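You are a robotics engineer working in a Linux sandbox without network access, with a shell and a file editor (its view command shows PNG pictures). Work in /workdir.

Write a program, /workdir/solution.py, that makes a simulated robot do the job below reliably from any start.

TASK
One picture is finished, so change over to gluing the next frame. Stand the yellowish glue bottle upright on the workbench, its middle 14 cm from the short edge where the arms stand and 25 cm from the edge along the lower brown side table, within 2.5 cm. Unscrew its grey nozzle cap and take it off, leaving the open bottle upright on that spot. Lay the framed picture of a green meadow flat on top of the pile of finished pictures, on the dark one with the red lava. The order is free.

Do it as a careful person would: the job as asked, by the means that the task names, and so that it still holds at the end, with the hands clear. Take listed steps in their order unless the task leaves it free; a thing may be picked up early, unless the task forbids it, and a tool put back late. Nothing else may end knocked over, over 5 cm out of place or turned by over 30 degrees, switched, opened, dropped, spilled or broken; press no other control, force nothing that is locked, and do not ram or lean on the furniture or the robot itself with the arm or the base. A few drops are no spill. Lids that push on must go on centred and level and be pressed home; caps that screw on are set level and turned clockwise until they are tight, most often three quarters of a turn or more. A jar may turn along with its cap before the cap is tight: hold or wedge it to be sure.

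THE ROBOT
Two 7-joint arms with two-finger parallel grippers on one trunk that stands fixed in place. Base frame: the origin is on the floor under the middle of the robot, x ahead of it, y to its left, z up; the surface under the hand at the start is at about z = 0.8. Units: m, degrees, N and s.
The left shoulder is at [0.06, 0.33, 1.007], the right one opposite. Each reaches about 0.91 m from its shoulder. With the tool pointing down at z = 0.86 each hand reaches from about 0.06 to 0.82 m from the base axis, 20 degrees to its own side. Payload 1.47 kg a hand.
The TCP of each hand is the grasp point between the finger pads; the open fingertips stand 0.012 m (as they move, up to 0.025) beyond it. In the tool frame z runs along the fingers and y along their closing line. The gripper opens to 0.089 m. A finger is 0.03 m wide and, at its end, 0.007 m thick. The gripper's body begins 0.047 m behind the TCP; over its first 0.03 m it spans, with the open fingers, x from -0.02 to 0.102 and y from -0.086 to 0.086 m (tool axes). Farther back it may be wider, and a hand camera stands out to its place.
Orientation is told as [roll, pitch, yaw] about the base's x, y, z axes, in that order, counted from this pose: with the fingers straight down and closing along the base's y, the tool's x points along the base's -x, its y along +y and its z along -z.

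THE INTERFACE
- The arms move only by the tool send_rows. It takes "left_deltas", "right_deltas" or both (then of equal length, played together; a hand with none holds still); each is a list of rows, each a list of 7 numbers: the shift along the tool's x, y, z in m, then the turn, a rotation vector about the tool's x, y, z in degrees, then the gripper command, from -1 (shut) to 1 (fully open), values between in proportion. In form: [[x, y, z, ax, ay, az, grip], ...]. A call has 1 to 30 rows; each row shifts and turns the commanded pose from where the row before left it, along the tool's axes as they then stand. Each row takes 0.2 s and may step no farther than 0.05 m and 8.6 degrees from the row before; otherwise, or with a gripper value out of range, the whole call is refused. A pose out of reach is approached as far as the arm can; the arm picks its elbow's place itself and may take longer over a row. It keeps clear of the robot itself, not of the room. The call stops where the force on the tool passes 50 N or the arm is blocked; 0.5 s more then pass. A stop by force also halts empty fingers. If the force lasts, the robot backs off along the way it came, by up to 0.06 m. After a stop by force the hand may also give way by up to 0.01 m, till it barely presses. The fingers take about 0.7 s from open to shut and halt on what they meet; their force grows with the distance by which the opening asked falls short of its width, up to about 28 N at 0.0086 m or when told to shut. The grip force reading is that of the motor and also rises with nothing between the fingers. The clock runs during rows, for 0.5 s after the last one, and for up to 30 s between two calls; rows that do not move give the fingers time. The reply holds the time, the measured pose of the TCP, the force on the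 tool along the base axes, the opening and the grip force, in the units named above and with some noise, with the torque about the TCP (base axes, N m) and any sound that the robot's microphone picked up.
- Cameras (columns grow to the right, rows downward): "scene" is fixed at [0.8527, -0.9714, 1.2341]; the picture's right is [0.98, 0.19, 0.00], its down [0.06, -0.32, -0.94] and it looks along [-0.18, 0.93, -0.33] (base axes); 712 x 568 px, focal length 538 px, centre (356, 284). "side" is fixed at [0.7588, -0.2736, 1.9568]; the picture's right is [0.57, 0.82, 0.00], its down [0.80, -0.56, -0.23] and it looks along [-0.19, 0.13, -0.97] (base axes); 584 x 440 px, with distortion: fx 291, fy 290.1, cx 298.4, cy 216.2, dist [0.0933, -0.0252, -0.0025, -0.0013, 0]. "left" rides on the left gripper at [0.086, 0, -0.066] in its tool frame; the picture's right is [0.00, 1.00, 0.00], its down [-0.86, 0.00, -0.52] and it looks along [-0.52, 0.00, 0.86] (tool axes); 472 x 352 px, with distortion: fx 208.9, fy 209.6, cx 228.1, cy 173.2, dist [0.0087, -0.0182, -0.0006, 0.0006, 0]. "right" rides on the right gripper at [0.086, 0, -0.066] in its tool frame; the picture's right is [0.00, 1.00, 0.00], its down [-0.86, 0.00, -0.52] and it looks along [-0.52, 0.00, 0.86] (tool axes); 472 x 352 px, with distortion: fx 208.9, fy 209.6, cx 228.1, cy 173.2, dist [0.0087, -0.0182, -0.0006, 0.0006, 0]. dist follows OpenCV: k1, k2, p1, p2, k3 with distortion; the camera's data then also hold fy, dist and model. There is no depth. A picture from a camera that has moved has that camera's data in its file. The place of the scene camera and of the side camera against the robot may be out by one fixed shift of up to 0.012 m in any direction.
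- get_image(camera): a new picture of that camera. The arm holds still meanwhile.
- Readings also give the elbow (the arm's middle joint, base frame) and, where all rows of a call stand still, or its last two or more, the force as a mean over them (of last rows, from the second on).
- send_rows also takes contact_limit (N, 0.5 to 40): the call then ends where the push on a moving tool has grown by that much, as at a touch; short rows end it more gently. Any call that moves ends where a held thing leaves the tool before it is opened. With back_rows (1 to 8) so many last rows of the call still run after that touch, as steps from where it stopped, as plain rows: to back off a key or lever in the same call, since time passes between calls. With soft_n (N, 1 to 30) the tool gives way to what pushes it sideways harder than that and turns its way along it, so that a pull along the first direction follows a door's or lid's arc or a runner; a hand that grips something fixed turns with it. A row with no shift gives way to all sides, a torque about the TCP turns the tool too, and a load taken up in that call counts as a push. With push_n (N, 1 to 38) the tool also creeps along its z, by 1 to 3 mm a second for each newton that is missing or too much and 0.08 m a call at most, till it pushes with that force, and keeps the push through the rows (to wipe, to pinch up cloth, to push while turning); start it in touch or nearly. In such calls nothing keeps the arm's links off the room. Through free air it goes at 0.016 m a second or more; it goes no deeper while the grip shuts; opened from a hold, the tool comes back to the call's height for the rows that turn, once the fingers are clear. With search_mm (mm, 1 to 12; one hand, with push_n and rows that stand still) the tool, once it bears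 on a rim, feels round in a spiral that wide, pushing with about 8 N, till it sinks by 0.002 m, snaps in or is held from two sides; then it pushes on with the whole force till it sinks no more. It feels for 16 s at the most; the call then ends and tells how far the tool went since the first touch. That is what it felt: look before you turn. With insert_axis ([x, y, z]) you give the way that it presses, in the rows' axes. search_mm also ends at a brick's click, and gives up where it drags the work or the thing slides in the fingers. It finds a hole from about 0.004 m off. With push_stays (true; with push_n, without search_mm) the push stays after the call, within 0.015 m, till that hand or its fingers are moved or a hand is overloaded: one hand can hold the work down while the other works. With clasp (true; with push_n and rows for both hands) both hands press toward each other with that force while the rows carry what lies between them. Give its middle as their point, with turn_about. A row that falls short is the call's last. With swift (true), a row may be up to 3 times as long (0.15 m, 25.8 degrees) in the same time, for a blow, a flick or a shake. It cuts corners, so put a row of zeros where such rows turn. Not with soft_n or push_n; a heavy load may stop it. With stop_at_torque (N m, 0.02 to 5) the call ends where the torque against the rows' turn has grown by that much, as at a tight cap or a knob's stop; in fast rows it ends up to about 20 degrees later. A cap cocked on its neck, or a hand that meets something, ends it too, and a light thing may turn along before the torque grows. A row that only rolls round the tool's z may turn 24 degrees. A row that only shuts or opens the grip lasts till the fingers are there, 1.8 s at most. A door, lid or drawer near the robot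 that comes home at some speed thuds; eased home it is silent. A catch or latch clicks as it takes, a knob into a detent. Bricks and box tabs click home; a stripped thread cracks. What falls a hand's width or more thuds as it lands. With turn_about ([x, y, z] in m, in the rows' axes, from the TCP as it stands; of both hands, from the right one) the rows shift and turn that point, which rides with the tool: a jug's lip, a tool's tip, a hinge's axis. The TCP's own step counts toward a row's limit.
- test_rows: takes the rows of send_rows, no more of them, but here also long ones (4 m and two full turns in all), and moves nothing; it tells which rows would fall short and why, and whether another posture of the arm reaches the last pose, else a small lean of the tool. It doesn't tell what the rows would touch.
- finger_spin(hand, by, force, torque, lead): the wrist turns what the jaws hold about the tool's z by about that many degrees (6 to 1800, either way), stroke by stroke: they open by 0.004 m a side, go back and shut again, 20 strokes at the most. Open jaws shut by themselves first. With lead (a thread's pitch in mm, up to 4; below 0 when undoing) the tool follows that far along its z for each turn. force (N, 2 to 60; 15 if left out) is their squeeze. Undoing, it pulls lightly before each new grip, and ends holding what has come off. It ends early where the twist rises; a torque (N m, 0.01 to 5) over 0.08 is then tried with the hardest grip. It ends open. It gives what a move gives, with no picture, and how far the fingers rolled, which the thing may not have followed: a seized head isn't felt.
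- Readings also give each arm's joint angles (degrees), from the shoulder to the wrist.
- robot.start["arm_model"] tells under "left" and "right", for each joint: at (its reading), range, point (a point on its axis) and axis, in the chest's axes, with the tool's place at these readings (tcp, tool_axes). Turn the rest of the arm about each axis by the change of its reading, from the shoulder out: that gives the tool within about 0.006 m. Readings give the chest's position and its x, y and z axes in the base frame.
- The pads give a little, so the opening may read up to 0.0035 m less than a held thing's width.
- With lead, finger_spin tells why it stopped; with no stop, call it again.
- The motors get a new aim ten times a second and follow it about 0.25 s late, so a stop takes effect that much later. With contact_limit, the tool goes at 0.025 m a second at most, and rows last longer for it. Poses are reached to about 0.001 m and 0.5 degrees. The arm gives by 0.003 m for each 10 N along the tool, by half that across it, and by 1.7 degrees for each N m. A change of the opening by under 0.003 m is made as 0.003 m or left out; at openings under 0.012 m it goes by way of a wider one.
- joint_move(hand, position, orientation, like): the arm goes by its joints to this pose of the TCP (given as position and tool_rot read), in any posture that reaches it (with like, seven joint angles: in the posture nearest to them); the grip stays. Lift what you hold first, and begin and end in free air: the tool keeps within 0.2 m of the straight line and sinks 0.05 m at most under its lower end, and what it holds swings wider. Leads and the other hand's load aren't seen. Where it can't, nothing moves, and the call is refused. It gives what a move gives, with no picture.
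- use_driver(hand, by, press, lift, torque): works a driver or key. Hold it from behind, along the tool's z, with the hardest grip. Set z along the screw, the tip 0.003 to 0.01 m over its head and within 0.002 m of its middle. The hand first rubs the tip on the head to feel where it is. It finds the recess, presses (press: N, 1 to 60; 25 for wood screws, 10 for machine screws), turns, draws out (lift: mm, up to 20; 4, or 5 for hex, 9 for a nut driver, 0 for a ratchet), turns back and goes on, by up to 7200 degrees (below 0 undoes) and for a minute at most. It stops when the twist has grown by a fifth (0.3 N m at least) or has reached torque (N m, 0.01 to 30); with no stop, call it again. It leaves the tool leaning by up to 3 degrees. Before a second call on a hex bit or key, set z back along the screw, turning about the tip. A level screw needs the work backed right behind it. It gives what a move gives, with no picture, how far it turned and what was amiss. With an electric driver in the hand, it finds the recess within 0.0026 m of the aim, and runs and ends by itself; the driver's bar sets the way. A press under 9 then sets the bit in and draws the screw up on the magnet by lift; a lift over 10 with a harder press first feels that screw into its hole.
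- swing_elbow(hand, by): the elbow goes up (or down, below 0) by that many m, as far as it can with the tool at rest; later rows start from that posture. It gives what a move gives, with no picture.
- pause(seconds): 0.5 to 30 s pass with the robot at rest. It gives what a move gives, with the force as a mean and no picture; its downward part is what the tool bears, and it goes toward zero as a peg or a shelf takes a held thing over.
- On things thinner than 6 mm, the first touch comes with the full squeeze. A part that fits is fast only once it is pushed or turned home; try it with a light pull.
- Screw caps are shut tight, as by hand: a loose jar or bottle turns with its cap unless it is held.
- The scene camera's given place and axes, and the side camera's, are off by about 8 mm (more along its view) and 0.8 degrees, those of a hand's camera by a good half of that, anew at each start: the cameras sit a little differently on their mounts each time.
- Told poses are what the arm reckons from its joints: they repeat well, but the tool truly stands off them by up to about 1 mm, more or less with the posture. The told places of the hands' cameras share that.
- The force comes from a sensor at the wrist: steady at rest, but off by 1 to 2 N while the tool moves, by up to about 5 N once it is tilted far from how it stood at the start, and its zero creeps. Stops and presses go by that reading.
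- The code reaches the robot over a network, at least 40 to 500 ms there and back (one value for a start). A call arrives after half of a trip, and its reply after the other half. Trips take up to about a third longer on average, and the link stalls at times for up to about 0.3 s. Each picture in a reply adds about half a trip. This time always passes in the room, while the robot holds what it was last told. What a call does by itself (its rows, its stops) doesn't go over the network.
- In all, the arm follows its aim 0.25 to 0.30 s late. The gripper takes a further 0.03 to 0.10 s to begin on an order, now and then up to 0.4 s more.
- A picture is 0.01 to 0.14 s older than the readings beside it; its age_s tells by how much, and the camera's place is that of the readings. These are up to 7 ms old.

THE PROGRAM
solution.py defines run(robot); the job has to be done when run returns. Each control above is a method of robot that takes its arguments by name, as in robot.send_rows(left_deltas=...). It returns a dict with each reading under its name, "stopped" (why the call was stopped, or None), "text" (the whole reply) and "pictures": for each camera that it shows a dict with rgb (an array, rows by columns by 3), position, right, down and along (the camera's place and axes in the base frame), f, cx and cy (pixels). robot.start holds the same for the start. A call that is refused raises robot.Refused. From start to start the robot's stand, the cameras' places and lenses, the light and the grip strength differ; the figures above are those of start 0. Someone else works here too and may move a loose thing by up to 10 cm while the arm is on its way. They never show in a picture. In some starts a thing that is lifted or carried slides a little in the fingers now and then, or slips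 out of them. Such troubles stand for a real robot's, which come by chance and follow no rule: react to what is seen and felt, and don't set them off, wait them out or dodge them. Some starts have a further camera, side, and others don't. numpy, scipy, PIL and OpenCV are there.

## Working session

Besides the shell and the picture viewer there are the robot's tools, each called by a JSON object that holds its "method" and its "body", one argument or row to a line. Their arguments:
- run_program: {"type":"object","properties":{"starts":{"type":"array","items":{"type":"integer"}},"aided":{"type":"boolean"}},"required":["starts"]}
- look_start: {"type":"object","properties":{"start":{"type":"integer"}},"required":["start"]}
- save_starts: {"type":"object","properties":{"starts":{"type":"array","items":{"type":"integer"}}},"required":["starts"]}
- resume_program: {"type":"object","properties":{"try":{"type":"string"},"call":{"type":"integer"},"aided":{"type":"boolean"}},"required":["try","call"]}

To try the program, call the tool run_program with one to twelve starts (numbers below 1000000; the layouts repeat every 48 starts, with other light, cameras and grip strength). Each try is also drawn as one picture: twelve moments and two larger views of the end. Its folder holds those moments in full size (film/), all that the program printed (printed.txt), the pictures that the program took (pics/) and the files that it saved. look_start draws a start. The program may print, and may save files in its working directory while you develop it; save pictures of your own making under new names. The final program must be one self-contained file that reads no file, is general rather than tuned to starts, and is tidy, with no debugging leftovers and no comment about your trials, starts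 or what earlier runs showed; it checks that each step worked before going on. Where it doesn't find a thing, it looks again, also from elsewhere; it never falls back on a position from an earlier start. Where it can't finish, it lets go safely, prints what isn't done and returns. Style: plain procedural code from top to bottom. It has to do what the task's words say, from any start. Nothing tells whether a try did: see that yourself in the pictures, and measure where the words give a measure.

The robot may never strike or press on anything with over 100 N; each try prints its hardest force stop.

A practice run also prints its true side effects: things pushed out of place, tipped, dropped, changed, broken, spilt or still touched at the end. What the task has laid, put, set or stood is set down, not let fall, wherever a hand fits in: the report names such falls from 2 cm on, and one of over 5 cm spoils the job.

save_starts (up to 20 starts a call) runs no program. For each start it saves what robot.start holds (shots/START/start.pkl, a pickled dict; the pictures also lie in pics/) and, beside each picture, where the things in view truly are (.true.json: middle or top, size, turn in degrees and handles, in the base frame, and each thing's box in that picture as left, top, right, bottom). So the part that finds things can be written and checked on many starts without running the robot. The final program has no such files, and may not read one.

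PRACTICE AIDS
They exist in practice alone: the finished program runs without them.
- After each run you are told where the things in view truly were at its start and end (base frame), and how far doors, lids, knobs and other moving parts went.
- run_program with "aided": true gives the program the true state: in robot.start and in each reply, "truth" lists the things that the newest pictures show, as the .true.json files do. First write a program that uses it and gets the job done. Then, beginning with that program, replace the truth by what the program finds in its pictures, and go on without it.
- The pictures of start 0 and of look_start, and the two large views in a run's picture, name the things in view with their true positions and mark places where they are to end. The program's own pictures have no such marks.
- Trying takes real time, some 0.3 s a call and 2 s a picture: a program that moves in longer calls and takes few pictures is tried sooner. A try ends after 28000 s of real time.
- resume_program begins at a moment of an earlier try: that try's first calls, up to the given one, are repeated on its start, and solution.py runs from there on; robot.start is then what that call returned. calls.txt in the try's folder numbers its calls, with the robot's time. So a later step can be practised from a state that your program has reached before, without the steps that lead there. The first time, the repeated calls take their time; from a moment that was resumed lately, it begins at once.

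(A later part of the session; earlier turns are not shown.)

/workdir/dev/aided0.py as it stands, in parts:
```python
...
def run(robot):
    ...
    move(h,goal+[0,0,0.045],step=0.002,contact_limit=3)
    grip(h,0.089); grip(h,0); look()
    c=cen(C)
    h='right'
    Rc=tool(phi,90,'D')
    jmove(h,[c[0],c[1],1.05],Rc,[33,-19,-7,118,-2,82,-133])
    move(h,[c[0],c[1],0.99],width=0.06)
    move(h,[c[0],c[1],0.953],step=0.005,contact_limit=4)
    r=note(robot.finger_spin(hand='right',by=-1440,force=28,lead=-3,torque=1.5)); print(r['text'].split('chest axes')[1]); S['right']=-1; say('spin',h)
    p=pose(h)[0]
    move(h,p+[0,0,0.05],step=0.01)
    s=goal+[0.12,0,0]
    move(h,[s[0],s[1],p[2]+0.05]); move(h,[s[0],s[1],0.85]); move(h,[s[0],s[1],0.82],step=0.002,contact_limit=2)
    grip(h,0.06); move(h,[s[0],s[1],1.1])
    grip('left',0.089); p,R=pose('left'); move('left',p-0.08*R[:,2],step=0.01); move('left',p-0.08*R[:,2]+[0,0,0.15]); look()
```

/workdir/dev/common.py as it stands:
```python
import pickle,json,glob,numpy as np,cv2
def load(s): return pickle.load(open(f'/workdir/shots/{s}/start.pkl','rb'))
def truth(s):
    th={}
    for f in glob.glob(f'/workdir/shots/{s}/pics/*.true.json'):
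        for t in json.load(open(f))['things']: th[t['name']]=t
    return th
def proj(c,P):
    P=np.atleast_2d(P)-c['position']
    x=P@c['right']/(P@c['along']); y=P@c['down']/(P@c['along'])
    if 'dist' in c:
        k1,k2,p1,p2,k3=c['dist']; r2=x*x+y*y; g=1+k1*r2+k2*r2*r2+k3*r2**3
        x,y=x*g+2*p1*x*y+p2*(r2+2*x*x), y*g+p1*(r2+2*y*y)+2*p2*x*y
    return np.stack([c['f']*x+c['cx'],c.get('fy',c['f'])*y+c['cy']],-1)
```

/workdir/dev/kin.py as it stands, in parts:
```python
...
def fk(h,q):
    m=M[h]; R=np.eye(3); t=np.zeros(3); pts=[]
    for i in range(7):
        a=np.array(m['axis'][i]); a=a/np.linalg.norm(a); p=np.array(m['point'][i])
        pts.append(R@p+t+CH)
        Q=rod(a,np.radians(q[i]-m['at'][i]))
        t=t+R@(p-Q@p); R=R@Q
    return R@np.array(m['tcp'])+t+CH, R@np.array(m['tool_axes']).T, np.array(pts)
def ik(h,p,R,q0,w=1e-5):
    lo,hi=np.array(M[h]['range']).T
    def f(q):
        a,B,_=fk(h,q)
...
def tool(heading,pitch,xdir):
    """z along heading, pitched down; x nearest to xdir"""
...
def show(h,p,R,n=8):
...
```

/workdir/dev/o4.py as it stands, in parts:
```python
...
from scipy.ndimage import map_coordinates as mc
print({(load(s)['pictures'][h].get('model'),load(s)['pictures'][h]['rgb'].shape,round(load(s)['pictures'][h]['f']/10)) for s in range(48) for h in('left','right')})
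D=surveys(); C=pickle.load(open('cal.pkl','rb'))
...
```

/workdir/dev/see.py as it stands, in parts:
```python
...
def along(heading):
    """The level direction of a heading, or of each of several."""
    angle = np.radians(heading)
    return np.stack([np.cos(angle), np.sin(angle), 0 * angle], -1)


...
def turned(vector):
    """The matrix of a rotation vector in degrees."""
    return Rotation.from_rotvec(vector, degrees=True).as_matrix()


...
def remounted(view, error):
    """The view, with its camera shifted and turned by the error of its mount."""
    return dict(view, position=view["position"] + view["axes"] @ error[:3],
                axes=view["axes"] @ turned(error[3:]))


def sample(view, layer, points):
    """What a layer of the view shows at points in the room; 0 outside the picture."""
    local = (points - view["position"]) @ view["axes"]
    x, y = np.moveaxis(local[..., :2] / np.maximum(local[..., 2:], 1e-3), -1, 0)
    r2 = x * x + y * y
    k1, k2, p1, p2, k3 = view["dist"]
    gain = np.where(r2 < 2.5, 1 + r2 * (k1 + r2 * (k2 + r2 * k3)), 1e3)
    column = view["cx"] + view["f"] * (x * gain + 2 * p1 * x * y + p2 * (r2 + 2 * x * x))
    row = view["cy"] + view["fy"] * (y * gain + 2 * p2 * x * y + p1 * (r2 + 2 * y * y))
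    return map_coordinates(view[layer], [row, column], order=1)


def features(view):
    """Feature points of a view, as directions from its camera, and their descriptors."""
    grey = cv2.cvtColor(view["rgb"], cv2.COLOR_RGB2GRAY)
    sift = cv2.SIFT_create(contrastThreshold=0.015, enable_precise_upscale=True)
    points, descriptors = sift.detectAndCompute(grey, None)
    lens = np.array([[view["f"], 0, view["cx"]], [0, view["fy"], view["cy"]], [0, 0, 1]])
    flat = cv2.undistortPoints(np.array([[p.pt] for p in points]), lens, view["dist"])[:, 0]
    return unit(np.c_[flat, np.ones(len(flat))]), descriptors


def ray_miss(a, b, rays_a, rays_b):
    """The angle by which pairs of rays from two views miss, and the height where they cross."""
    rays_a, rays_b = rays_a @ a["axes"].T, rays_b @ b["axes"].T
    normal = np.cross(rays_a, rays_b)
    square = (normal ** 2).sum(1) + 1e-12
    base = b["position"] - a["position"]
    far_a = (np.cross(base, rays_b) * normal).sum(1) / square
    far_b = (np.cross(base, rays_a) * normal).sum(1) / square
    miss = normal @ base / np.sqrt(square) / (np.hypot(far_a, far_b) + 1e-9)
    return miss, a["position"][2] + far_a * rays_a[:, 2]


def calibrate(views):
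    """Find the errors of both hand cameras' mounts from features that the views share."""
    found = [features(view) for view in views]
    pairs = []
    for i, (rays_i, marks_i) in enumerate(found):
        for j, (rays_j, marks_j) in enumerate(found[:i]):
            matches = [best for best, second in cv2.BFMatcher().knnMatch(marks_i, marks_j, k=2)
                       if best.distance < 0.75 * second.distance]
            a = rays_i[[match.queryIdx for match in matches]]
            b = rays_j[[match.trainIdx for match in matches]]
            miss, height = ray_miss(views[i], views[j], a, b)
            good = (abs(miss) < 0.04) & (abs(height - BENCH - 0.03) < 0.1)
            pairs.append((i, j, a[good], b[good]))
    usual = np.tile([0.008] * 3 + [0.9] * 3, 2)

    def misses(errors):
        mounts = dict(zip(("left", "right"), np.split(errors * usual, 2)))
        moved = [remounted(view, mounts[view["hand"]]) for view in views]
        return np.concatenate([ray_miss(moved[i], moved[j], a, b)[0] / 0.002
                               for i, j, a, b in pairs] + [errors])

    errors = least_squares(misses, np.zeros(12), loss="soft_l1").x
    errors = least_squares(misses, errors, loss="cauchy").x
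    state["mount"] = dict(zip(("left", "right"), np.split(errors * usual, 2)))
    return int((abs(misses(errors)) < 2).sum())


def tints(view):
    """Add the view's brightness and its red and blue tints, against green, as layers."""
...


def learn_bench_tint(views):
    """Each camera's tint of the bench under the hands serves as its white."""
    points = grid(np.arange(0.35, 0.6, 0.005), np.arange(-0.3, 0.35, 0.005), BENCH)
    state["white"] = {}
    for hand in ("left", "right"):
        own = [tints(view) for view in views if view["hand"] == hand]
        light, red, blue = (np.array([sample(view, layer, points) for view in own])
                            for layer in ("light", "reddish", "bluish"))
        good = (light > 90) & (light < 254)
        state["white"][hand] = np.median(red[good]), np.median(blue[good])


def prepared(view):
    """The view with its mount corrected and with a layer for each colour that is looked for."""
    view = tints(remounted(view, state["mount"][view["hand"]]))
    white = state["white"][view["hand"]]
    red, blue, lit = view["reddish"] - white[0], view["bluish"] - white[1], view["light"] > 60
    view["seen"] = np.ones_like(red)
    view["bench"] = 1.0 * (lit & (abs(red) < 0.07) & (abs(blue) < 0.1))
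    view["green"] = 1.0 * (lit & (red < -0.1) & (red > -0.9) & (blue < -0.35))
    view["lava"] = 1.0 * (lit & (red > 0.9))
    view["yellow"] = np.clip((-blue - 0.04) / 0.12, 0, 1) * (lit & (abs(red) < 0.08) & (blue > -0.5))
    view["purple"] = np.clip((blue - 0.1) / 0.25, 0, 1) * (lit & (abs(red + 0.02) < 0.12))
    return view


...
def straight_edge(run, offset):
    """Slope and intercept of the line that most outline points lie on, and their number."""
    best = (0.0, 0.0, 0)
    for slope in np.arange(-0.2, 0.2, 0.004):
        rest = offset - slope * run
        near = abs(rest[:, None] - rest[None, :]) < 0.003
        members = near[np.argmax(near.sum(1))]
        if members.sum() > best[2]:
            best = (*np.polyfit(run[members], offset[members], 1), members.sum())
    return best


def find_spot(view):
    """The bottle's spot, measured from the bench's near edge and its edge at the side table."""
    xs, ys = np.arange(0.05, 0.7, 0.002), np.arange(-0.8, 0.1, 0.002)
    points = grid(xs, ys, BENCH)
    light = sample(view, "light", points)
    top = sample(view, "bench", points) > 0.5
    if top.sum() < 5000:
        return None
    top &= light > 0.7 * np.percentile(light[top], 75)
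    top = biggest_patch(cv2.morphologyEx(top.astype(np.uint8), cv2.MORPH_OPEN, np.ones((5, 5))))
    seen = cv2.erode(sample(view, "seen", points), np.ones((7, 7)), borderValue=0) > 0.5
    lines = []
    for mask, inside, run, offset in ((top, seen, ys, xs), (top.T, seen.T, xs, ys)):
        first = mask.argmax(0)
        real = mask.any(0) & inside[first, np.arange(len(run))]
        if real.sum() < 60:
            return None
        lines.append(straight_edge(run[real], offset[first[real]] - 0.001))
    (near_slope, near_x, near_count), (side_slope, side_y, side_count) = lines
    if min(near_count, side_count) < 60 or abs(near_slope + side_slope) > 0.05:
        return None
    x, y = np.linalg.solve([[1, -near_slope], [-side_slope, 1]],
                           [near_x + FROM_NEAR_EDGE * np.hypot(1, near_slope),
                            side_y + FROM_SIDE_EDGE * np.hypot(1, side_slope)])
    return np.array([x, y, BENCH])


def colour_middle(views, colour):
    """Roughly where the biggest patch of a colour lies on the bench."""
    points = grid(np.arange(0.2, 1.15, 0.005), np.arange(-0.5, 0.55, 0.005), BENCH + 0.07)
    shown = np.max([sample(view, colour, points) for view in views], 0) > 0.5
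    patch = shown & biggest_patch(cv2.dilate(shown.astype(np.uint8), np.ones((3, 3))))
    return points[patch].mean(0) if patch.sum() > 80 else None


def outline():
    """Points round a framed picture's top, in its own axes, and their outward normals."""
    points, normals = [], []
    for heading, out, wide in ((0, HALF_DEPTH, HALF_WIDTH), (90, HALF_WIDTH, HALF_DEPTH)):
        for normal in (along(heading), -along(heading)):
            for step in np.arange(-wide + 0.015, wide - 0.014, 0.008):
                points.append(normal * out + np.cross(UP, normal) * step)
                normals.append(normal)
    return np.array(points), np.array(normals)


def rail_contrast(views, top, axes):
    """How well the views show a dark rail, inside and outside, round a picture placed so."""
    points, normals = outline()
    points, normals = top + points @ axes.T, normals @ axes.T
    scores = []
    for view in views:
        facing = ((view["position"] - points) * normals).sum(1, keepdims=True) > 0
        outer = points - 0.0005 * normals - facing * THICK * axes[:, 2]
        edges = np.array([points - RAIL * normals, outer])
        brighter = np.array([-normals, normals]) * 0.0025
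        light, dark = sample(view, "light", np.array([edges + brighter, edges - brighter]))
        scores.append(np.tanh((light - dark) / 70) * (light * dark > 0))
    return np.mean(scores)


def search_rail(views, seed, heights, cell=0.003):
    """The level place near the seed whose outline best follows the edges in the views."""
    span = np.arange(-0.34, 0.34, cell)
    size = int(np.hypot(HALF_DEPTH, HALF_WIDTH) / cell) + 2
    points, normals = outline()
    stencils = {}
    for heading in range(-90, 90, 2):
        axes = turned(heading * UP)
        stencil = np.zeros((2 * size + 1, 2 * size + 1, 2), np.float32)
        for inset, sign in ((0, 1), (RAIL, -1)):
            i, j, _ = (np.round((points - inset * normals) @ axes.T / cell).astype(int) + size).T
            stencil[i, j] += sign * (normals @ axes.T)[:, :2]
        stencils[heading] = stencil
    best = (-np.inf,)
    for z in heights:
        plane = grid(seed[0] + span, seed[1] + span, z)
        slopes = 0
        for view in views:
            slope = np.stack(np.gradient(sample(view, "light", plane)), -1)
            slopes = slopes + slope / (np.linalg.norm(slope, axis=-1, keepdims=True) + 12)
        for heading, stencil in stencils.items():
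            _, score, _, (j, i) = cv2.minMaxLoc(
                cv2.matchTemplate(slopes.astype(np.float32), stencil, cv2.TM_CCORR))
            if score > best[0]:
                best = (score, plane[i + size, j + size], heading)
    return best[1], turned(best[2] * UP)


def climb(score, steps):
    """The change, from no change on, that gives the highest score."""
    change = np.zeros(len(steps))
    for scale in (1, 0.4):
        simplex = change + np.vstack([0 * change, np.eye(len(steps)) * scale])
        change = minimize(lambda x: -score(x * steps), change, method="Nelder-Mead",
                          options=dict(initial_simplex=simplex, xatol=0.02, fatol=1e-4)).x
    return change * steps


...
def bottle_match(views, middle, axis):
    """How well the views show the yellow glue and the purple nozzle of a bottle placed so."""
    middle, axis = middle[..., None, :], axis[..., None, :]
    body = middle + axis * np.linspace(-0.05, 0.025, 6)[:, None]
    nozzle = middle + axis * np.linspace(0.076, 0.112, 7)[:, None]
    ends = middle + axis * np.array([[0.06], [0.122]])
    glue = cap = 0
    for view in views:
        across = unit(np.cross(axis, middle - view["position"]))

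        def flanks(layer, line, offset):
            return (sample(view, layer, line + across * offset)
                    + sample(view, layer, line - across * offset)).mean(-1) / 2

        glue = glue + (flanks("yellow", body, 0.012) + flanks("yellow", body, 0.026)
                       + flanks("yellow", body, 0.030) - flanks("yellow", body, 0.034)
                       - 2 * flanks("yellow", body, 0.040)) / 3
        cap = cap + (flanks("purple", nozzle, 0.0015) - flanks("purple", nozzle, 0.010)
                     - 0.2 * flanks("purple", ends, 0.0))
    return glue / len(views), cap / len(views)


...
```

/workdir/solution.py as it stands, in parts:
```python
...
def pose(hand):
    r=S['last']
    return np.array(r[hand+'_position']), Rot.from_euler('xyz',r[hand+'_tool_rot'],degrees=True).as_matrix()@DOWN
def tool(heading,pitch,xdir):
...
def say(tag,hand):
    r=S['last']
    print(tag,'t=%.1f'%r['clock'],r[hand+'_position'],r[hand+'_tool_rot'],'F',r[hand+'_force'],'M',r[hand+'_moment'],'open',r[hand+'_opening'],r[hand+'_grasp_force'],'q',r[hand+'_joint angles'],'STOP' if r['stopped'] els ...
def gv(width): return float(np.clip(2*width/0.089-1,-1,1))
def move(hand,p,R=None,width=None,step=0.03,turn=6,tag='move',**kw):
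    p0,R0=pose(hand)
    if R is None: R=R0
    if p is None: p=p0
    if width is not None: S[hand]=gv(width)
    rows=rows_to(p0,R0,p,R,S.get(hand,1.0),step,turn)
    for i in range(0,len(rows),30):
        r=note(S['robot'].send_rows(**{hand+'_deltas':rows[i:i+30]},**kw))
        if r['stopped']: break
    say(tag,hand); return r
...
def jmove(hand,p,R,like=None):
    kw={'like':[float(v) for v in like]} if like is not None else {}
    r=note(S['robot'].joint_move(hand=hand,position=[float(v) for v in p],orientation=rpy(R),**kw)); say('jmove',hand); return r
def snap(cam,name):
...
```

```bash
cd /workdir; grep -E "^(jmove|move)" runs/007_start3/printed.txt | sed -E 's/F \[.*\] open [0-9.]+ [0-9.-]+//' | cut -c1-135 | head -26; cat > dev/k5.py <<'E'
from kin import *
for b in ([0.45,0.146],[0.3,0.2],[0.45,-0.17],[0.35,-0.17],[0.55,-0.3],[0.6,0.35]):
    out=[]
    for h in range(-180,180,45):
        R=tool(h,100,'U'); p=np.array([*b,0.838]); best=None
        for q7 in (-120,0,120):
            q,e=ik('left',p,R,np.array([20,10,0,110,0,60,q7],float))
            if best is None or e<best[1]-1e-4: best=(q,e)
        out.append('%d:%d%s'%(h,best[0][6],'' if best[1]<0.001 else '!%.3f'%best[1]))
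    print(b,' '.join(out),best[0].round())
for h,p,hd,pt in (('left',[0.55,0.46,1.24],-55,36),('left',[0.4,0.08,1.2],0,65),('left',[0.6,0.14,1.2],-50,40),('right',[0.38,-0.5,1.2],50,50),('right',[0.62,-0.38,1.2],25,50),('right',[0.62,-0.2,1.2],0,50),('right',[0.33,-0.3,1.2],0,75),('right',[0.45,-0.17,1.08],70,90),('right',[0.45,-0.17,1.08],-110,90),('right',[0.35,-0.17,1.08],-110,90)):
    q,e=ik(h,np.array(p),tool(hd,pt,'U'),np.array([35,-10,-15,105,-10,50,20-hd],float)); print(h,p,hd,pt,'%.4f'%e,q.round(),fk(h,q)[2][3])
E
cd dev; python3 k5.py
```

```text
jmove t=2.9 [0.5007, 0.4791, 1.2] [0.1, 45.0, 134.9]  q [8.2, -14.9, -40.2, 103.3, 34.8, 78.9, -81.1]  
jmove t=7.0 [0.598, 0.1865, 1.0471] [68.0, 0.1, -85.8]  q [48.0, 30.2, 6.9, 85.3, -86.6, 46.9, 14.7]  
move t=9.2 [0.5966, 0.1864, 0.8981] [67.9, 0.1, -86.3]  q [50.8, 42.2, 3.4, 87.4, -99.0, 46.8, 34.2]  
move t=13.0 [0.6495, 0.1897, 0.8764] [67.8, 0.0, -86.4]  q [47.6, 51.3, 2.7, 75.6, -99.0, 43.1, 30.9]  
move t=14.8 [0.6479, 0.1905, 0.8891] [74.3, 0.1, -85.9]  q [50.5, 50.7, -0.1, 77.5, -105.9, 46.3, 38.4]  
move t=16.7 [0.6478, 0.1902, 0.9002] [80.2, -0.5, -85.7]  q [52.9, 50.8, -2.3, 78.6, -111.0, 50.3, 43.5]  
move t=18.8 [0.6482, 0.1898, 0.9242] [90.7, 0.3, -86.0]  q [56.5, 51.7, -5.6, 79.7, -117.8, 58.4, 51.5]  
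move t=25.5 [0.7157, -0.2176, 0.9212] [89.6, 0.1, -82.3]  q [32.5, 27.3, -22.3, 122.7, -174.5, 57.2, 97.2]  
move t=29.9 [0.7172, -0.2174, 0.8992] [90.1, 0.1, -82.4]  q [33.1, 31.3, -22.7, 122.2, -173.5, 60.5, 98.5] STOP stopped in row 14 (righ
move t=31.3 [0.7173, -0.2164, 0.8991] [90.1, 0.1, -82.4]  q [33.1, 31.3, -22.6, 122.1, -173.4, 60.5, 98.5]  
move t=33.5 [0.6676, -0.2236, 0.9007] [90.1, 0.1, -82.3]  q [34.5, 24.3, -22.8, 133.5, -173.6, 65.4, 96.7]  
move t=35.2 [0.6671, -0.2241, 0.9808] [79.6, -0.2, -100.8]  q [39.4, 10.3, -23.2, 126.7, -137.9, 40.8, 65.1]  
jmove t=38.6 [0.6696, -0.2205, 0.9773] [-0.2, 44.7, -176.2]  q [24.9, 9.1, -17.5, 125.5, -24.7, 1.4, 29.3]  
move t=40.2 [0.669, -0.2204, 0.8975] [-0.2, 44.9, -176.2]  q [35.2, 20.9, -30.6, 127.4, -28.9, -12.2, 37.5]  
move t=45.3 [0.7702, -0.2123, 0.8968] [-0.2, 44.8, -176.1]  q [12.8, 33.8, -7.0, 103.0, -27.0, -1.5, 32.0]  
move t=47.0 [0.7395, -0.2152, 0.9769] [-0.2, 44.8, -176.2]  q [8.5, 20.5, -0.6, 109.1, -24.7, 6.2, 27.6]  
jmove t=51.8 [0.3499, -0.3995, 1.1502] [-0.1, 0.1, 0.2]  q [48.1, -44.5, -34.1, 114.1, -23.9, 103.9, -163.8]  
jmove t=56.8 [0.4864, 0.1694, 0.9857] [-0.1, -10.1, -115.6]  q [17.7, -2.0, -1.7, 116.3, 10.7, 67.9, 76.1]  
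move t=58.4 [0.481, 0.1583, 0.917] [0.1, -9.8, -115.7]  q [18.5, 1.3, -0.5, 124.1, 11.7, 56.4, 75.6]  
move t=63.2 [0.475, 0.146, 0.8383] [0.1, -9.8, -115.7]  q [19.4, 8.6, 0.9, 129.6, 14.1, 43.5, 74.3]  
move t=66.7 [0.4746, 0.1467, 0.8777] [0.1, -9.8, -115.6]  q [19.3, 4.3, 0.7, 127.6, 12.7, 49.7, 76.0]  
move t=70.6 [0.4496, -0.1706, 0.8808] [0.2, -10.1, 159.8]  q [41.5, 46.7, 14.9, 63.1, -5.4, 79.7, 33.9]  
move t=74.1 [0.4497, -0.1693, 0.8903] [0.1, 35.0, 160.0]  q [58.1, 22.0, -4.0, 111.3, -47.3, 24.2, 74.7]  
move t=77.5 [0.4499, -0.1697, 0.8795] [-0.5, 80.2, 159.4]  q [83.4, 30.2, -20.3, 119.1, -122.7, 52.2, 159.2]  
move t=80.4 [0.4512, -0.1697, 0.8658] [-0.2, 80.2, 159.8]  q [82.8, 32.2, -19.7, 118.4, -123.1, 52.8, 160.7] STOP stopped in row 10 (le
jmove t=86.4 [0.4555, -0.1706, 1.0496] [-0.1, 0.0, -20.1]  q [33.5, -10.4, -10.5, 114.2, -2.0, 76.1, -136.2]  
[0.45, 0.146] -180:-145 -135:-93 -90:-52 -45:-16 0:18 45:-141 90:99 135:-172 [ -66.   25.   88.  142.  -40.   34. -172.]
[0.3, 0.2] -180:-141 -135:-96 -90:-56 -45:-19 0:13 45:-129 90:91 135:-172 [  58.  -42.  -42.  172.  -38.   38. -173.]
[0.45, -0.17] -180:-115 -135:-74 -90:-36 -45:2 0:40 45:86 90:128 135:-161 [  37.   34.   19.   96.  -17.   42. -162.]
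[0.35, -0.17] -180:-104 -135:-63 -90:-27 -45:9 0:47 45:93 90:-172 135:-151 [  41.   25.   21.  111.  -19.   37. -151.]
[0.55, -0.3] -180:-125!0.033 -135:-80!0.053 -90:-37!0.070 -45:6!0.075 0:50!0.066 45:94!0.046 90:140!0.028 135:-172!0.023 [  53.   76.   -1.   23.   -0.   67. -172.]
[0.6, 0.35] -180:-172 -135:-129 -90:-85 -45:-48 0:-11 45:31 90:-122 135:111 [ 21.  21. -27. 116.  27.  41. 112.]
left [0.55, 0.46, 1.24] -55 36 0.0000 [ 85. -67. -59.  90. -26.  78. -41.] [0.083 0.592 1.147]
left [0.4, 0.08, 1.2] 0 65 0.0000 [ 38. -23.   5. 108. -15.  76.  45.] [0.006 0.367 1.297]
left [0.6, 0.14, 1.2] -50 40 0.0000 [100. -40. -67. 109. -24.  40. -16.] [0.138 0.49  1.245]
right [0.38, -0.5, 1.2] 50 50 0.0000 [ 33. -50. -50. 110.  -1.  85. -62.] [-0.086 -0.474  1.223]
right [0.62, -0.38, 1.2] 25 50 0.0000 [ 30.  -9. -39. 101.  21.  54. -43.] [ 0.073 -0.36   1.303]
right [0.62, -0.2, 1.2] 0 50 0.0000 [ 33.  -8. -15. 104. -18.  46.  25.] [ 0.076 -0.336  1.304]
right [0.33, -0.3, 1.2] 0 75 0.0000 [ 28. -47.  -9. 119. -12.  93.  19.] [-0.093 -0.42   1.246]
right [0.45, -0.17, 1.08] 70 90 0.0000 [ 37. -11. -13. 110.  -3.  81. -45.] [ 0.061 -0.344  1.304]
right [0.45, -0.17, 1.08] -110 90 0.0000 [ 37. -11. -13. 110.  -3.  81. 135.] [ 0.061 -0.344  1.304]
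right [0.35, -0.17, 1.08] -110 90 0.0000 [ 37. -29.  -6. 125.  -3.  83. 142.] [-0.012 -0.393  1.289]
```

```bash
cd /workdir/dev; cat > main.py <<'E'
"""Change over to gluing the next frame.

The right hand takes the meadow picture by its near rail, lays it on the volcano picture and
pushes it home. The left hand stands the glue bottle on its spot and holds it there while the
right hand unscrews the cap and sets it down. Everything is found with the two hand cameras.
"""
import cv2
import numpy as np
from scipy.ndimage import map_coordinates, maximum_filter
from scipy.optimize import least_squares, minimize
from scipy.spatial.transform import Rotation

# The job and the things (m).
BENCH = 0.8                  # height of the workbench
FROM_NEAR_EDGE = 0.14        # the bottle's spot on it
FROM_SIDE_EDGE = 0.25
HALF_DEPTH = 0.1395          # a framed picture: half of its short side,
HALF_WIDTH = 0.178           # half of its long side,
THICK = 0.022                # its thickness
RAIL = 0.009                 # and the width of its black rail
RADIUS = 0.034               # the bottle: its radius,
HALF_HEIGHT = 0.066          # half of its height without the cap,
NOZZLE_TIP = 0.196           # its height with the cap
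COLLAR = 0.0295              # and the width of the cap's collar

# The hands (m, degrees).
OPEN = 0.089
PALM = 0.047                 # how far the palm lies behind the TCP
BITE = 0.008                 # how far the TCP goes in over a picture's edge
SKEW = 4                     # heading of that grip, against the picture
OVERHANG = 0.08              # the picture is laid this far short, as room for the lower finger
HOLD_HEADING = -20           # how the left hand holds the standing bottle
HOLD_PITCH = 10
CAP_HEADING = -110           # where the right hand's strokes on the cap begin

# Places to look from: hand, position of the TCP, heading and pitch of the fingers.
LEFT_REST = ("left", (0.55, 0.46, 1.24), -55, 36)
LEFT_NEAR = ("left", (0.40, 0.08, 1.20), 0, 65)
LEFT_FAR = ("left", (0.55, 0.22, 1.20), 0, 58)
LEFT_ACROSS = ("left", (0.60, 0.14, 1.20), -50, 40)
RIGHT_REST = ("right", (0.38, -0.50, 1.20), 50, 50)
RIGHT_NEAR = ("right", (0.33, -0.28, 1.20), 0, 80)
RIGHT_FAR = ("right", (0.62, -0.20, 1.20), 0, 50)
RIGHT_ACROSS = ("right", (0.60, -0.36, 1.20), 30, 48)

UP = np.array([0.0, 0.0, 1.0])
FINGERS_DOWN = np.diag([-1.0, 1.0, -1.0])

state = {}


# ------------------------------------------------------------------ geometry

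def unit(vector):
    return vector / np.linalg.norm(vector, axis=-1, keepdims=True)


def along(heading):
    """The level direction of a heading, or of each of several."""
    angle = np.radians(heading)
    return np.stack([np.cos(angle), np.sin(angle), 0 * angle], -1)


def heading_of(vector):
    return np.degrees(np.arctan2(vector[1], vector[0]))


def tilt_of(vector):
    """The angle of a unit vector from straight up."""
    return np.degrees(np.arccos(np.clip(vector[2], -1, 1)))


def wrap(angle, period=360):
    return (angle + period / 2) % period - period / 2


def turned(vector):
    """The matrix of a rotation vector in degrees."""
    return Rotation.from_rotvec(vector, degrees=True).as_matrix()


def twist_between(axes, other):
    return Rotation.from_matrix(axes.T @ other).as_rotvec(degrees=True)


def tool(heading, pitch):
    """Tool axes: the fingers point along the heading, pitched down, with the camera on top."""
    left = along(heading + 90)
    ahead = turned(pitch * left) @ along(heading)
    return np.stack([np.cross(ahead, left), -left, ahead], 1)


def edge_tool(heading, pitch):
    """The same, rolled so that one finger lies above the other."""
    return tool(heading, pitch) @ turned(-90 * UP)


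def grid(xs, ys, z):
    return np.stack(np.broadcast_arrays(xs[:, None], ys[None, :], z), -1)


# ------------------------------------------------------------------ moving

def act(control, **arguments):
    """Call a control of the robot, keep its readings and tell why it stopped, if it did."""
    state["reading"] = getattr(state["robot"], control)(**arguments)
    return state["reading"]["stopped"]


def read(hand, name):
    return np.array(state["reading"][f"{hand}_{name}"])


def pose(hand):
    rotation = Rotation.from_euler("xyz", read(hand, "tool_rot"), degrees=True)
    return read(hand, "position"), rotation.as_matrix() @ FINGERS_DOWN


def send(hand, rows, **limits):
    """Play rows of shifts and turns with the hand's present opening."""
    command = 2 * state["width"][hand] / OPEN - 1
    rows = [[*map(float, row), float(command)] for row in rows]
    for first in range(0, len(rows), 30):
        stopped = act("send_rows", **{f"{hand}_deltas": rows[first:first + 30]}, **limits)
        if stopped:
            return stopped
    return None


def grip(hand, width):
    """Open or shut the fingers and give the opening that they reach."""
    state["width"][hand] = min(width, OPEN)
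    send(hand, [np.zeros(6)])
    return float(read(hand, "opening"))


def holds(hand, width):
    return state["width"][hand] == 0 and abs(read(hand, "opening") - width) < 0.005


def move(hand, position=None, axes=None, width=None, step=0.03, turn=6.0, **limits):
    """Move the TCP in a straight line. Gives None, or the reason why it didn't get there."""
    start, start_axes = pose(hand)
    position = start if position is None else position
    axes = start_axes if axes is None else axes
    if width is not None:
        state["width"][hand] = width
    shift, twist = position - start, twist_between(start_axes, axes)
    count = int(max(np.linalg.norm(shift) / step, np.linalg.norm(twist) / turn)) + 1
    rows = [np.r_[shift @ start_axes @ turned(twist * i / count), twist] / count
            for i in range(count)]
    stopped = send(hand, rows, **limits)
    end, end_axes = pose(hand)
    short = np.linalg.norm(end - position) > 0.01 or np.linalg.norm(twist_between(end_axes, axes)) > 4
    return stopped or ("the arm fell short" if short else None)


def shift_by(hand, shift, **options):
    return move(hand, pose(hand)[0] + shift, **options)


def roll(hand, degrees):
    """Roll the tool briskly about its z."""
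    count = int(abs(degrees) / 24.001) + 1
    return send(hand, [[0, 0, 0, 0, 0, degrees / count]] * count)


def travel(hand, position, axes, like=None):
    """Go through free air by the joints, with the elbow up and the wrist unwound."""
    if like is None:
        heading = heading_of(axes[:, 1]) + 90
        like = [35, -10, -15, 105, -10, 60, wrap(25 + (heading if hand == "left" else -heading))]
    orientation = Rotation.from_matrix(axes @ FINGERS_DOWN).as_euler("xyz", degrees=True)
    stopped = act("joint_move", hand=hand, position=[float(v) for v in position],
                  orientation=orientation.tolist(), like=[float(v) for v in like])
    if stopped:
        raise RuntimeError(f"the {hand} arm was stopped on its way: {stopped}")


def go_to(station):
    hand, position, heading, pitch = station
    if np.linalg.norm(pose(hand)[0] - position) > 0.01:
        travel(hand, position, tool(heading, pitch))
    if state["width"][hand] < OPEN:
        grip(hand, OPEN)


def withdraw(hand):
    """Set down whatever the hand holds, let go of it and draw the hand back and up."""
    position, axes = pose(hand)
    if state["width"][hand] == 0 and read(hand, "opening") > 0.004:
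        move(hand, np.r_[position[:2], BENCH + 0.02], step=0.003, contact_limit=3)
    if pose(hand)[0][2] < BENCH + 0.2:
        grip(hand, read(hand, "opening") + 0.022)
        shift_by(hand, -0.07 * axes[:, 2], step=0.015)
        if abs(axes[2, 1]) > 0.7:
            shift_by(hand, 0.1 * UP, axes=edge_tool(heading_of(axes[:, 2]) - 20, 12))
        else:
            move(hand, np.r_[pose(hand)[0][:2], BENCH + 0.27])


def rest_hands():
    for station in (RIGHT_REST, LEFT_REST):
        withdraw(station[0])
        go_to(station)


# ------------------------------------------------------------------ cameras

def make_view(hand, picture):
    return dict(picture, hand=hand, position=np.array(picture["position"], float),
                axes=np.stack([picture["right"], picture["down"], picture["along"]], 1),
                dist=np.array(picture.get("dist", np.zeros(5)), float),
                fy=picture.get("fy", picture["f"]))


def snapshot(hand):
    return make_view(hand, state["robot"].get_image(camera=hand)["pictures"][hand])


def remounted(view, error):
    """The view, with its camera shifted and turned by the error of its mount."""
    return dict(view, position=view["position"] + view["axes"] @ error[:3],
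                axes=view["axes"] @ turned(error[3:]))


def sample(view, layer, points):
    """What a layer of the view shows at points in the room; 0 outside the picture."""
    local = (points - view["position"]) @ view["axes"]
    x, y = np.moveaxis(local[..., :2] / np.maximum(local[..., 2:], 1e-3), -1, 0)
    r2 = x * x + y * y
    k1, k2, p1, p2, k3 = view["dist"]
    gain = np.where(r2 < 2.5, 1 + r2 * (k1 + r2 * (k2 + r2 * k3)), 1e3)
    column = view["cx"] + view["f"] * (x * gain + 2 * p1 * x * y + p2 * (r2 + 2 * x * x))
    row = view["cy"] + view["fy"] * (y * gain + 2 * p2 * x * y + p1 * (r2 + 2 * y * y))
    return map_coordinates(view[layer], [row, column], order=1)


def features(view):
    """Feature points of a view, as directions from its camera, and their descriptors."""
    grey = cv2.cvtColor(view["rgb"], cv2.COLOR_RGB2GRAY)
    sift = cv2.SIFT_create(contrastThreshold=0.015, enable_precise_upscale=True)
    points, descriptors = sift.detectAndCompute(grey, None)
    lens = np.array([[view["f"], 0, view["cx"]], [0, view["fy"], view["cy"]], [0, 0, 1]])
    flat = cv2.undistortPoints(np.array([[p.pt] for p in points]), lens, view["dist"])[:, 0]
    return unit(np.c_[flat, np.ones(len(flat))]), descriptors


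def ray_miss(a, b, rays_a, rays_b):
    """The angle by which pairs of rays from two views miss, and the height where they cross."""
    rays_a, rays_b = rays_a @ a["axes"].T, rays_b @ b["axes"].T
    normal = np.cross(rays_a, rays_b)
    square = (normal ** 2).sum(1) + 1e-12
    base = b["position"] - a["position"]
    far_a = (np.cross(base, rays_b) * normal).sum(1) / square
    far_b = (np.cross(base, rays_a) * normal).sum(1) / square
    miss = normal @ base / np.sqrt(square) / (np.hypot(far_a, far_b) + 1e-9)
    return miss, a["position"][2] + far_a * rays_a[:, 2]


def calibrate(views):
    """Find the errors of both hand cameras' mounts from features that the views share."""
    found = [features(view) for view in views]
    pairs = []
    for i, (rays_i, marks_i) in enumerate(found):
        for j, (rays_j, marks_j) in enumerate(found[:i]):
            matches = [best for best, second in cv2.BFMatcher().knnMatch(marks_i, marks_j, k=2)
                       if best.distance < 0.75 * second.distance]
            a = rays_i[[match.queryIdx for match in matches]]
            b = rays_j[[match.trainIdx for match in matches]]
            miss, height = ray_miss(views[i], views[j], a, b)
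            good = (abs(miss) < 0.04) & (abs(height - BENCH - 0.03) < 0.1)
            pairs.append((i, j, a[good], b[good]))

    def mounts(errors):
        return dict(zip(("left", "right"), errors.reshape(2, 6) * np.repeat([0.008, 0.9], 3)))

    def misses(errors):
        moved = [remounted(view, mounts(errors)[view["hand"]]) for view in views]
        return np.concatenate([ray_miss(moved[i], moved[j], a, b)[0] / 0.002
                               for i, j, a, b in pairs] + [errors])

    errors = least_squares(misses, np.zeros(12), loss="soft_l1").x
    state["mount"] = mounts(least_squares(misses, errors, loss="cauchy").x)


def tinted(view):
    """Add as layers what the gripper leaves free, its brightness and its red and blue tints."""
    rgb = cv2.GaussianBlur(view["rgb"].astype(np.float32), (0, 0), 0.6) + 4
    rows, columns = np.indices(rgb.shape[:2])
    down, right = (rows - view["cy"]) / view["fy"], (columns - view["cx"]) / view["f"]
    free = (down < 0.13) | ((abs(right) < 0.28) & (down < 0.7))
    return dict(view, free=1.0 * free, light=rgb.max(2) * free,
                reddish=np.log(rgb[..., 0] / rgb[..., 1]), bluish=np.log(rgb[..., 2] / rgb[..., 1]))


def learn_bench_tint(views):
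    """Each camera's tint of the bench under the hands serves as its white."""
    points = grid(np.arange(0.35, 0.6, 0.005), np.arange(-0.3, 0.35, 0.005), BENCH)
    state["white"] = {}
    for hand in ("left", "right"):
        own = [tinted(view) for view in views if view["hand"] == hand]
        light, red, blue = (np.array([sample(view, layer, points) for view in own])
                            for layer in ("light", "reddish", "bluish"))
        good = (light > 90) & (light < 254)
        state["white"][hand] = np.median(red[good]), np.median(blue[good])


def prepared(view):
    """The view with its mount corrected and with a layer for each colour that is looked for."""
    view = tinted(remounted(view, state["mount"][view["hand"]]))
    white = state["white"][view["hand"]]
    red, blue, lit = view["reddish"] - white[0], view["bluish"] - white[1], view["light"] > 60
    view["bench"] = 1.0 * (lit & (abs(red) < 0.07) & (abs(blue) < 0.1))
    view["green"] = 1.0 * (lit & (red < -0.1) & (red > -0.9) & (blue < -0.25))
    view["lava"] = 1.0 * (lit & (red > 0.4) & (blue > -0.3))
    view["yellow"] = np.clip((-blue - 0.04) / 0.12, 0, 1) * (lit & (abs(red) < 0.08) & (blue > -0.5))
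    view["purple"] = np.clip((blue - 0.1) / 0.25, 0, 1) * (lit & (abs(red + 0.02) < 0.12))
    return view


def look(hand):
    return prepared(snapshot(hand))


def look_from(*stations):
    views = []
    for station in stations:
        go_to(station)
        views.append(look(station[0]))
    return views


def survey():
    """Look over the bench from several places and calibrate the cameras with these views."""
    views = [make_view(hand, picture) for hand, picture in state["robot"].start["pictures"].items()
             if hand in ("left", "right")]
    for station in (RIGHT_NEAR, RIGHT_REST, RIGHT_ACROSS, LEFT_REST, LEFT_FAR, LEFT_ACROSS, RIGHT_FAR):
        go_to(station)
        views.append(snapshot(station[0]))
    calibrate(views)
    learn_bench_tint(views)
    return [prepared(view) for view in views[-7:]]


def search(what, find, views, *rounds):
    """Find a thing in the views; failing that, look again from each round of stations."""
    found = find(views) if views else None
    for stations in rounds:
        if found is None:
            found = find(look_from(*stations))
    if found is None:
        raise RuntimeError(f"{what} can't be found")
    return found


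def climb(score, steps):
    """The change, from no change on, that gives the highest score."""
    change = np.zeros(len(steps))
    for scale in (1, 0.4):
        simplex = change + np.vstack([0 * change, np.eye(len(steps)) * scale])
        change = minimize(lambda x: -score(x * steps), change, method="Nelder-Mead",
                          options=dict(initial_simplex=simplex, xatol=0.02, fatol=1e-4)).x
    return change * steps


def biggest_patch(mask):
    count, labels, stats, _ = cv2.connectedComponentsWithStats(mask.astype(np.uint8))
    if count < 2:
        return np.zeros(mask.shape, bool)
    return labels == 1 + np.argmax(stats[1:, cv2.CC_STAT_AREA])


# ------------------------------------------------------------------ finding the spot

def straight_edge(run, offset):
    """Slope and intercept of the line that most outline points lie on, and their number."""
    best = (0.0, 0.0, 0)
    for slope in np.arange(-0.2, 0.2, 0.004):
        rest = offset - slope * run
        near = abs(rest[:, None] - rest[None, :]) < 0.003
        members = near[np.argmax(near.sum(1))]
        if members.sum() > max(best[2], 2):
            best = (*np.polyfit(run[members], offset[members], 1), members.sum())
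    return best


def spot_in(view):
    """The bottle's spot, measured from the bench's near edge and its edge at the side table."""
    xs, ys = np.arange(0.05, 0.7, 0.002), np.arange(-0.8, 0.1, 0.002)
    points = grid(xs, ys, BENCH)
    light, top = sample(view, "light", points), sample(view, "bench", points) > 0.5
    if top.sum() < 5000:
        return None
    top &= light > 0.7 * np.percentile(light[top], 75)
    top = biggest_patch(cv2.morphologyEx(top.astype(np.uint8), cv2.MORPH_OPEN, np.ones((5, 5))))
    free = cv2.erode(sample(view, "free", points), np.ones((7, 7)), borderValue=0) > 0.5
    lines = []
    for mask, inside, run, offset in ((top, free, ys, xs), (top.T, free.T, xs, ys)):
        first = mask.argmax(0)
        real = mask.any(0) & inside[first, np.arange(len(run))]
        if real.sum() < 60:
            return None
        lines.append(straight_edge(run[real], offset[first[real]] - 0.001))
    (near_slope, near_x, near_count), (side_slope, side_y, side_count) = lines
    if min(near_count, side_count) < 60 or abs(near_slope + side_slope) > 0.05:
        return None
    x, y = np.linalg.solve([[1, -near_slope], [-side_slope, 1]],
                           [near_x + FROM_NEAR_EDGE * np.hypot(1, near_slope),
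                            side_y + FROM_SIDE_EDGE * np.hypot(1, side_slope)])
    return np.array([x, y, BENCH])


def find_spot(views):
    spots = [spot for spot in map(spot_in, views) if spot is not None]
    return np.median(spots, 0) if spots else None


# ------------------------------------------------------------------ finding the pictures

def colour_middle(views, colour):
    """Roughly where the biggest patch of a colour lies on the bench."""
    points = grid(np.arange(0.2, 1.15, 0.005), np.arange(-0.5, 0.55, 0.005), BENCH + 0.08)
    shown = np.max([sample(view, colour, points) for view in views], 0) > 0.5
    patch = shown & biggest_patch(cv2.dilate(shown.astype(np.uint8), np.ones((3, 3))))
    return points[patch].mean(0) if patch.sum() > 80 else None


def outline():
    """Points round a framed picture's top, in its own axes, and their outward normals."""
    points, normals = [], []
    for heading, out, wide in ((0, HALF_DEPTH, HALF_WIDTH), (90, HALF_WIDTH, HALF_DEPTH)):
        for normal in (along(heading), -along(heading)):
            steps = np.linspace(0.015 - wide, wide - 0.015, int(wide / 0.004))
            points.append(normal * out + np.outer(steps, np.cross(UP, normal)))
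            normals.append(np.tile(normal, (len(steps), 1)))
    return np.vstack(points), np.vstack(normals)


def rail_contrast(views, top, axes):
    """How well the views show a dark rail, inside and outside, round a picture placed so."""
    points, normals = outline()
    points, normals = top + points @ axes.T, normals @ axes.T
    brighter = np.array([-normals, normals]) * 0.0025
    scores = []
    for view in views:
        facing = ((view["position"] - points) * normals).sum(1, keepdims=True) > 0
        edges = np.array([points - RAIL * normals, points - facing * THICK * axes[:, 2]])
        light, dark = sample(view, "light", np.array([edges + brighter, edges - brighter]))
        scores.append(np.tanh((light - dark) / 70) * (light * dark > 0))
    return np.mean(scores)


def search_rail(views, seed, heights, cell=0.003):
    """The level place near the seed whose outline best follows the edges in the views."""
    span = np.arange(-0.37, 0.37, cell)
    size = int(np.hypot(HALF_DEPTH, HALF_WIDTH) / cell) + 2
    points, normals = outline()
    stencils = {}
    for heading in range(-90, 90, 2):
        axes = turned(heading * UP)
        stencils[heading] = np.zeros((2 * size + 1, 2 * size + 1, 2), np.float32)
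        for inset, sign in ((0, 1), (RAIL, -1)):
            i, j, _ = (np.round((points - inset * normals) @ axes.T / cell).astype(int) + size).T
            stencils[heading][i, j] += sign * (normals @ axes.T)[:, :2]
    best = (-np.inf,)
    for z in heights:
        plane = grid(seed[0] + span, seed[1] + span, z)
        slopes = np.zeros((len(span), len(span), 2), np.float32)
        for view in views:
            free = cv2.erode(sample(view, "free", plane), np.ones((5, 5))) > 0.99
            slope = np.stack(np.gradient(sample(view, "light", plane)), -1) * free[..., None]
            slopes += slope / (np.linalg.norm(slope, axis=-1, keepdims=True) + 12)
        for heading, stencil in stencils.items():
            _, score, _, (j, i) = cv2.minMaxLoc(cv2.matchTemplate(slopes, stencil, cv2.TM_CCORR))
            if score > best[0]:
                best = (score, plane[i + size, j + size], heading)
    return best[1], turned(best[2] * UP)


def find_picture(views, colour):
    """The middle of the top of the picture with that colour, and its axes.

    Their x runs along the picture's short side, away from the robot, and their z is its normal.
    """
    seed = colour_middle(views, colour)
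    if seed is None:
        return None
    ring = seed + 0.2 * along(np.arange(0, 360, 10.0))
    views = sorted(views, key=lambda view: np.linalg.norm(view["position"] - seed)
                   - 2 * sample(view, "free", ring).mean())[:3]
    top, axes = search_rail(views, seed, BENCH + np.arange(THICK, 0.13, THICK / 2))
    change = climb(lambda c: rail_contrast(views, top + c[:3], turned(c[3:]) @ axes)
                   - 0.004 * np.hypot(c[3], c[4]), np.repeat([0.003, 1.0], 3))
    top, axes = top + change[:3], turned(change[3:]) @ axes
    if rail_contrast(views, top, axes) < 0.2:
        return None
    return top, axes if tilt_of(axes[:, 2]) > 2.5 else turned(heading_of(axes[:, 0]) * UP)


def locate_picture(colour, views=()):
    return search(f"the {colour} picture", lambda views: find_picture(views, colour), views,
                  (LEFT_ACROSS, RIGHT_ACROSS, RIGHT_FAR), (LEFT_FAR, LEFT_NEAR, LEFT_REST, RIGHT_FAR))


def has_moved(view, picture, colour):
    """Whether the view clearly shows the picture somewhere else than where it was."""
    top, axes = picture
    seed = colour_middle([view], colour)
    if seed is None or tilt_of(axes[:, 2]) > 1:
        return False
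    now, now_axes = search_rail([view], seed, [top[2]])
    return (np.linalg.norm(now - top) > 0.01
            and rail_contrast([view], now, now_axes) > rail_contrast([view], top, axes) + 0.05)


# ------------------------------------------------------------------ finding the bottle

def bottle_match(views, middle, axis):
    """How well the views show the yellow glue and the purple nozzle of a bottle placed so."""
    middle, axis = middle[..., None, :], axis[..., None, :]
    body = middle + axis * np.linspace(-0.05, 0.025, 6)[:, None]
    nozzle = middle + axis * np.linspace(0.076, 0.112, 7)[:, None]
    ends = middle + axis * np.array([[0.06], [0.122]])
    glue = cap = 0
    for view in views:
        across = unit(np.cross(axis, middle - view["position"]))

        def flanks(layer, line, offset):
            return (sample(view, layer, line + across * offset)
                    + sample(view, layer, line - across * offset)).mean(-1) / 2

        glue += (flanks("yellow", body, 0.012) + flanks("yellow", body, 0.026)
                 + flanks("yellow", body, 0.030) - flanks("yellow", body, 0.034)
                 - 2 * flanks("yellow", body, 0.040)) / 3
        cap += (flanks("purple", nozzle, 0.0015) - flanks("purple", nozzle, 0.010)
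                - 0.2 * flanks("purple", ends, 0.0))
    return glue / len(views), cap / len(views)


def fit_bottle(views, middles, axes):
    """The capped bottle's middle and axis, refined from the best of the guesses, or None."""
    middles, axes = (array.reshape(-1, 3) for array in np.broadcast_arrays(middles, axes))
    if not len(middles):
        return None
    best = np.argmax(np.minimum(*bottle_match(views, middles, axes)))
    sideways = np.linalg.svd(axes[best][None])[2][1:]

    def placed(change):
        return middles[best] + change[:3], unit(axes[best] + change[3:] @ sideways)

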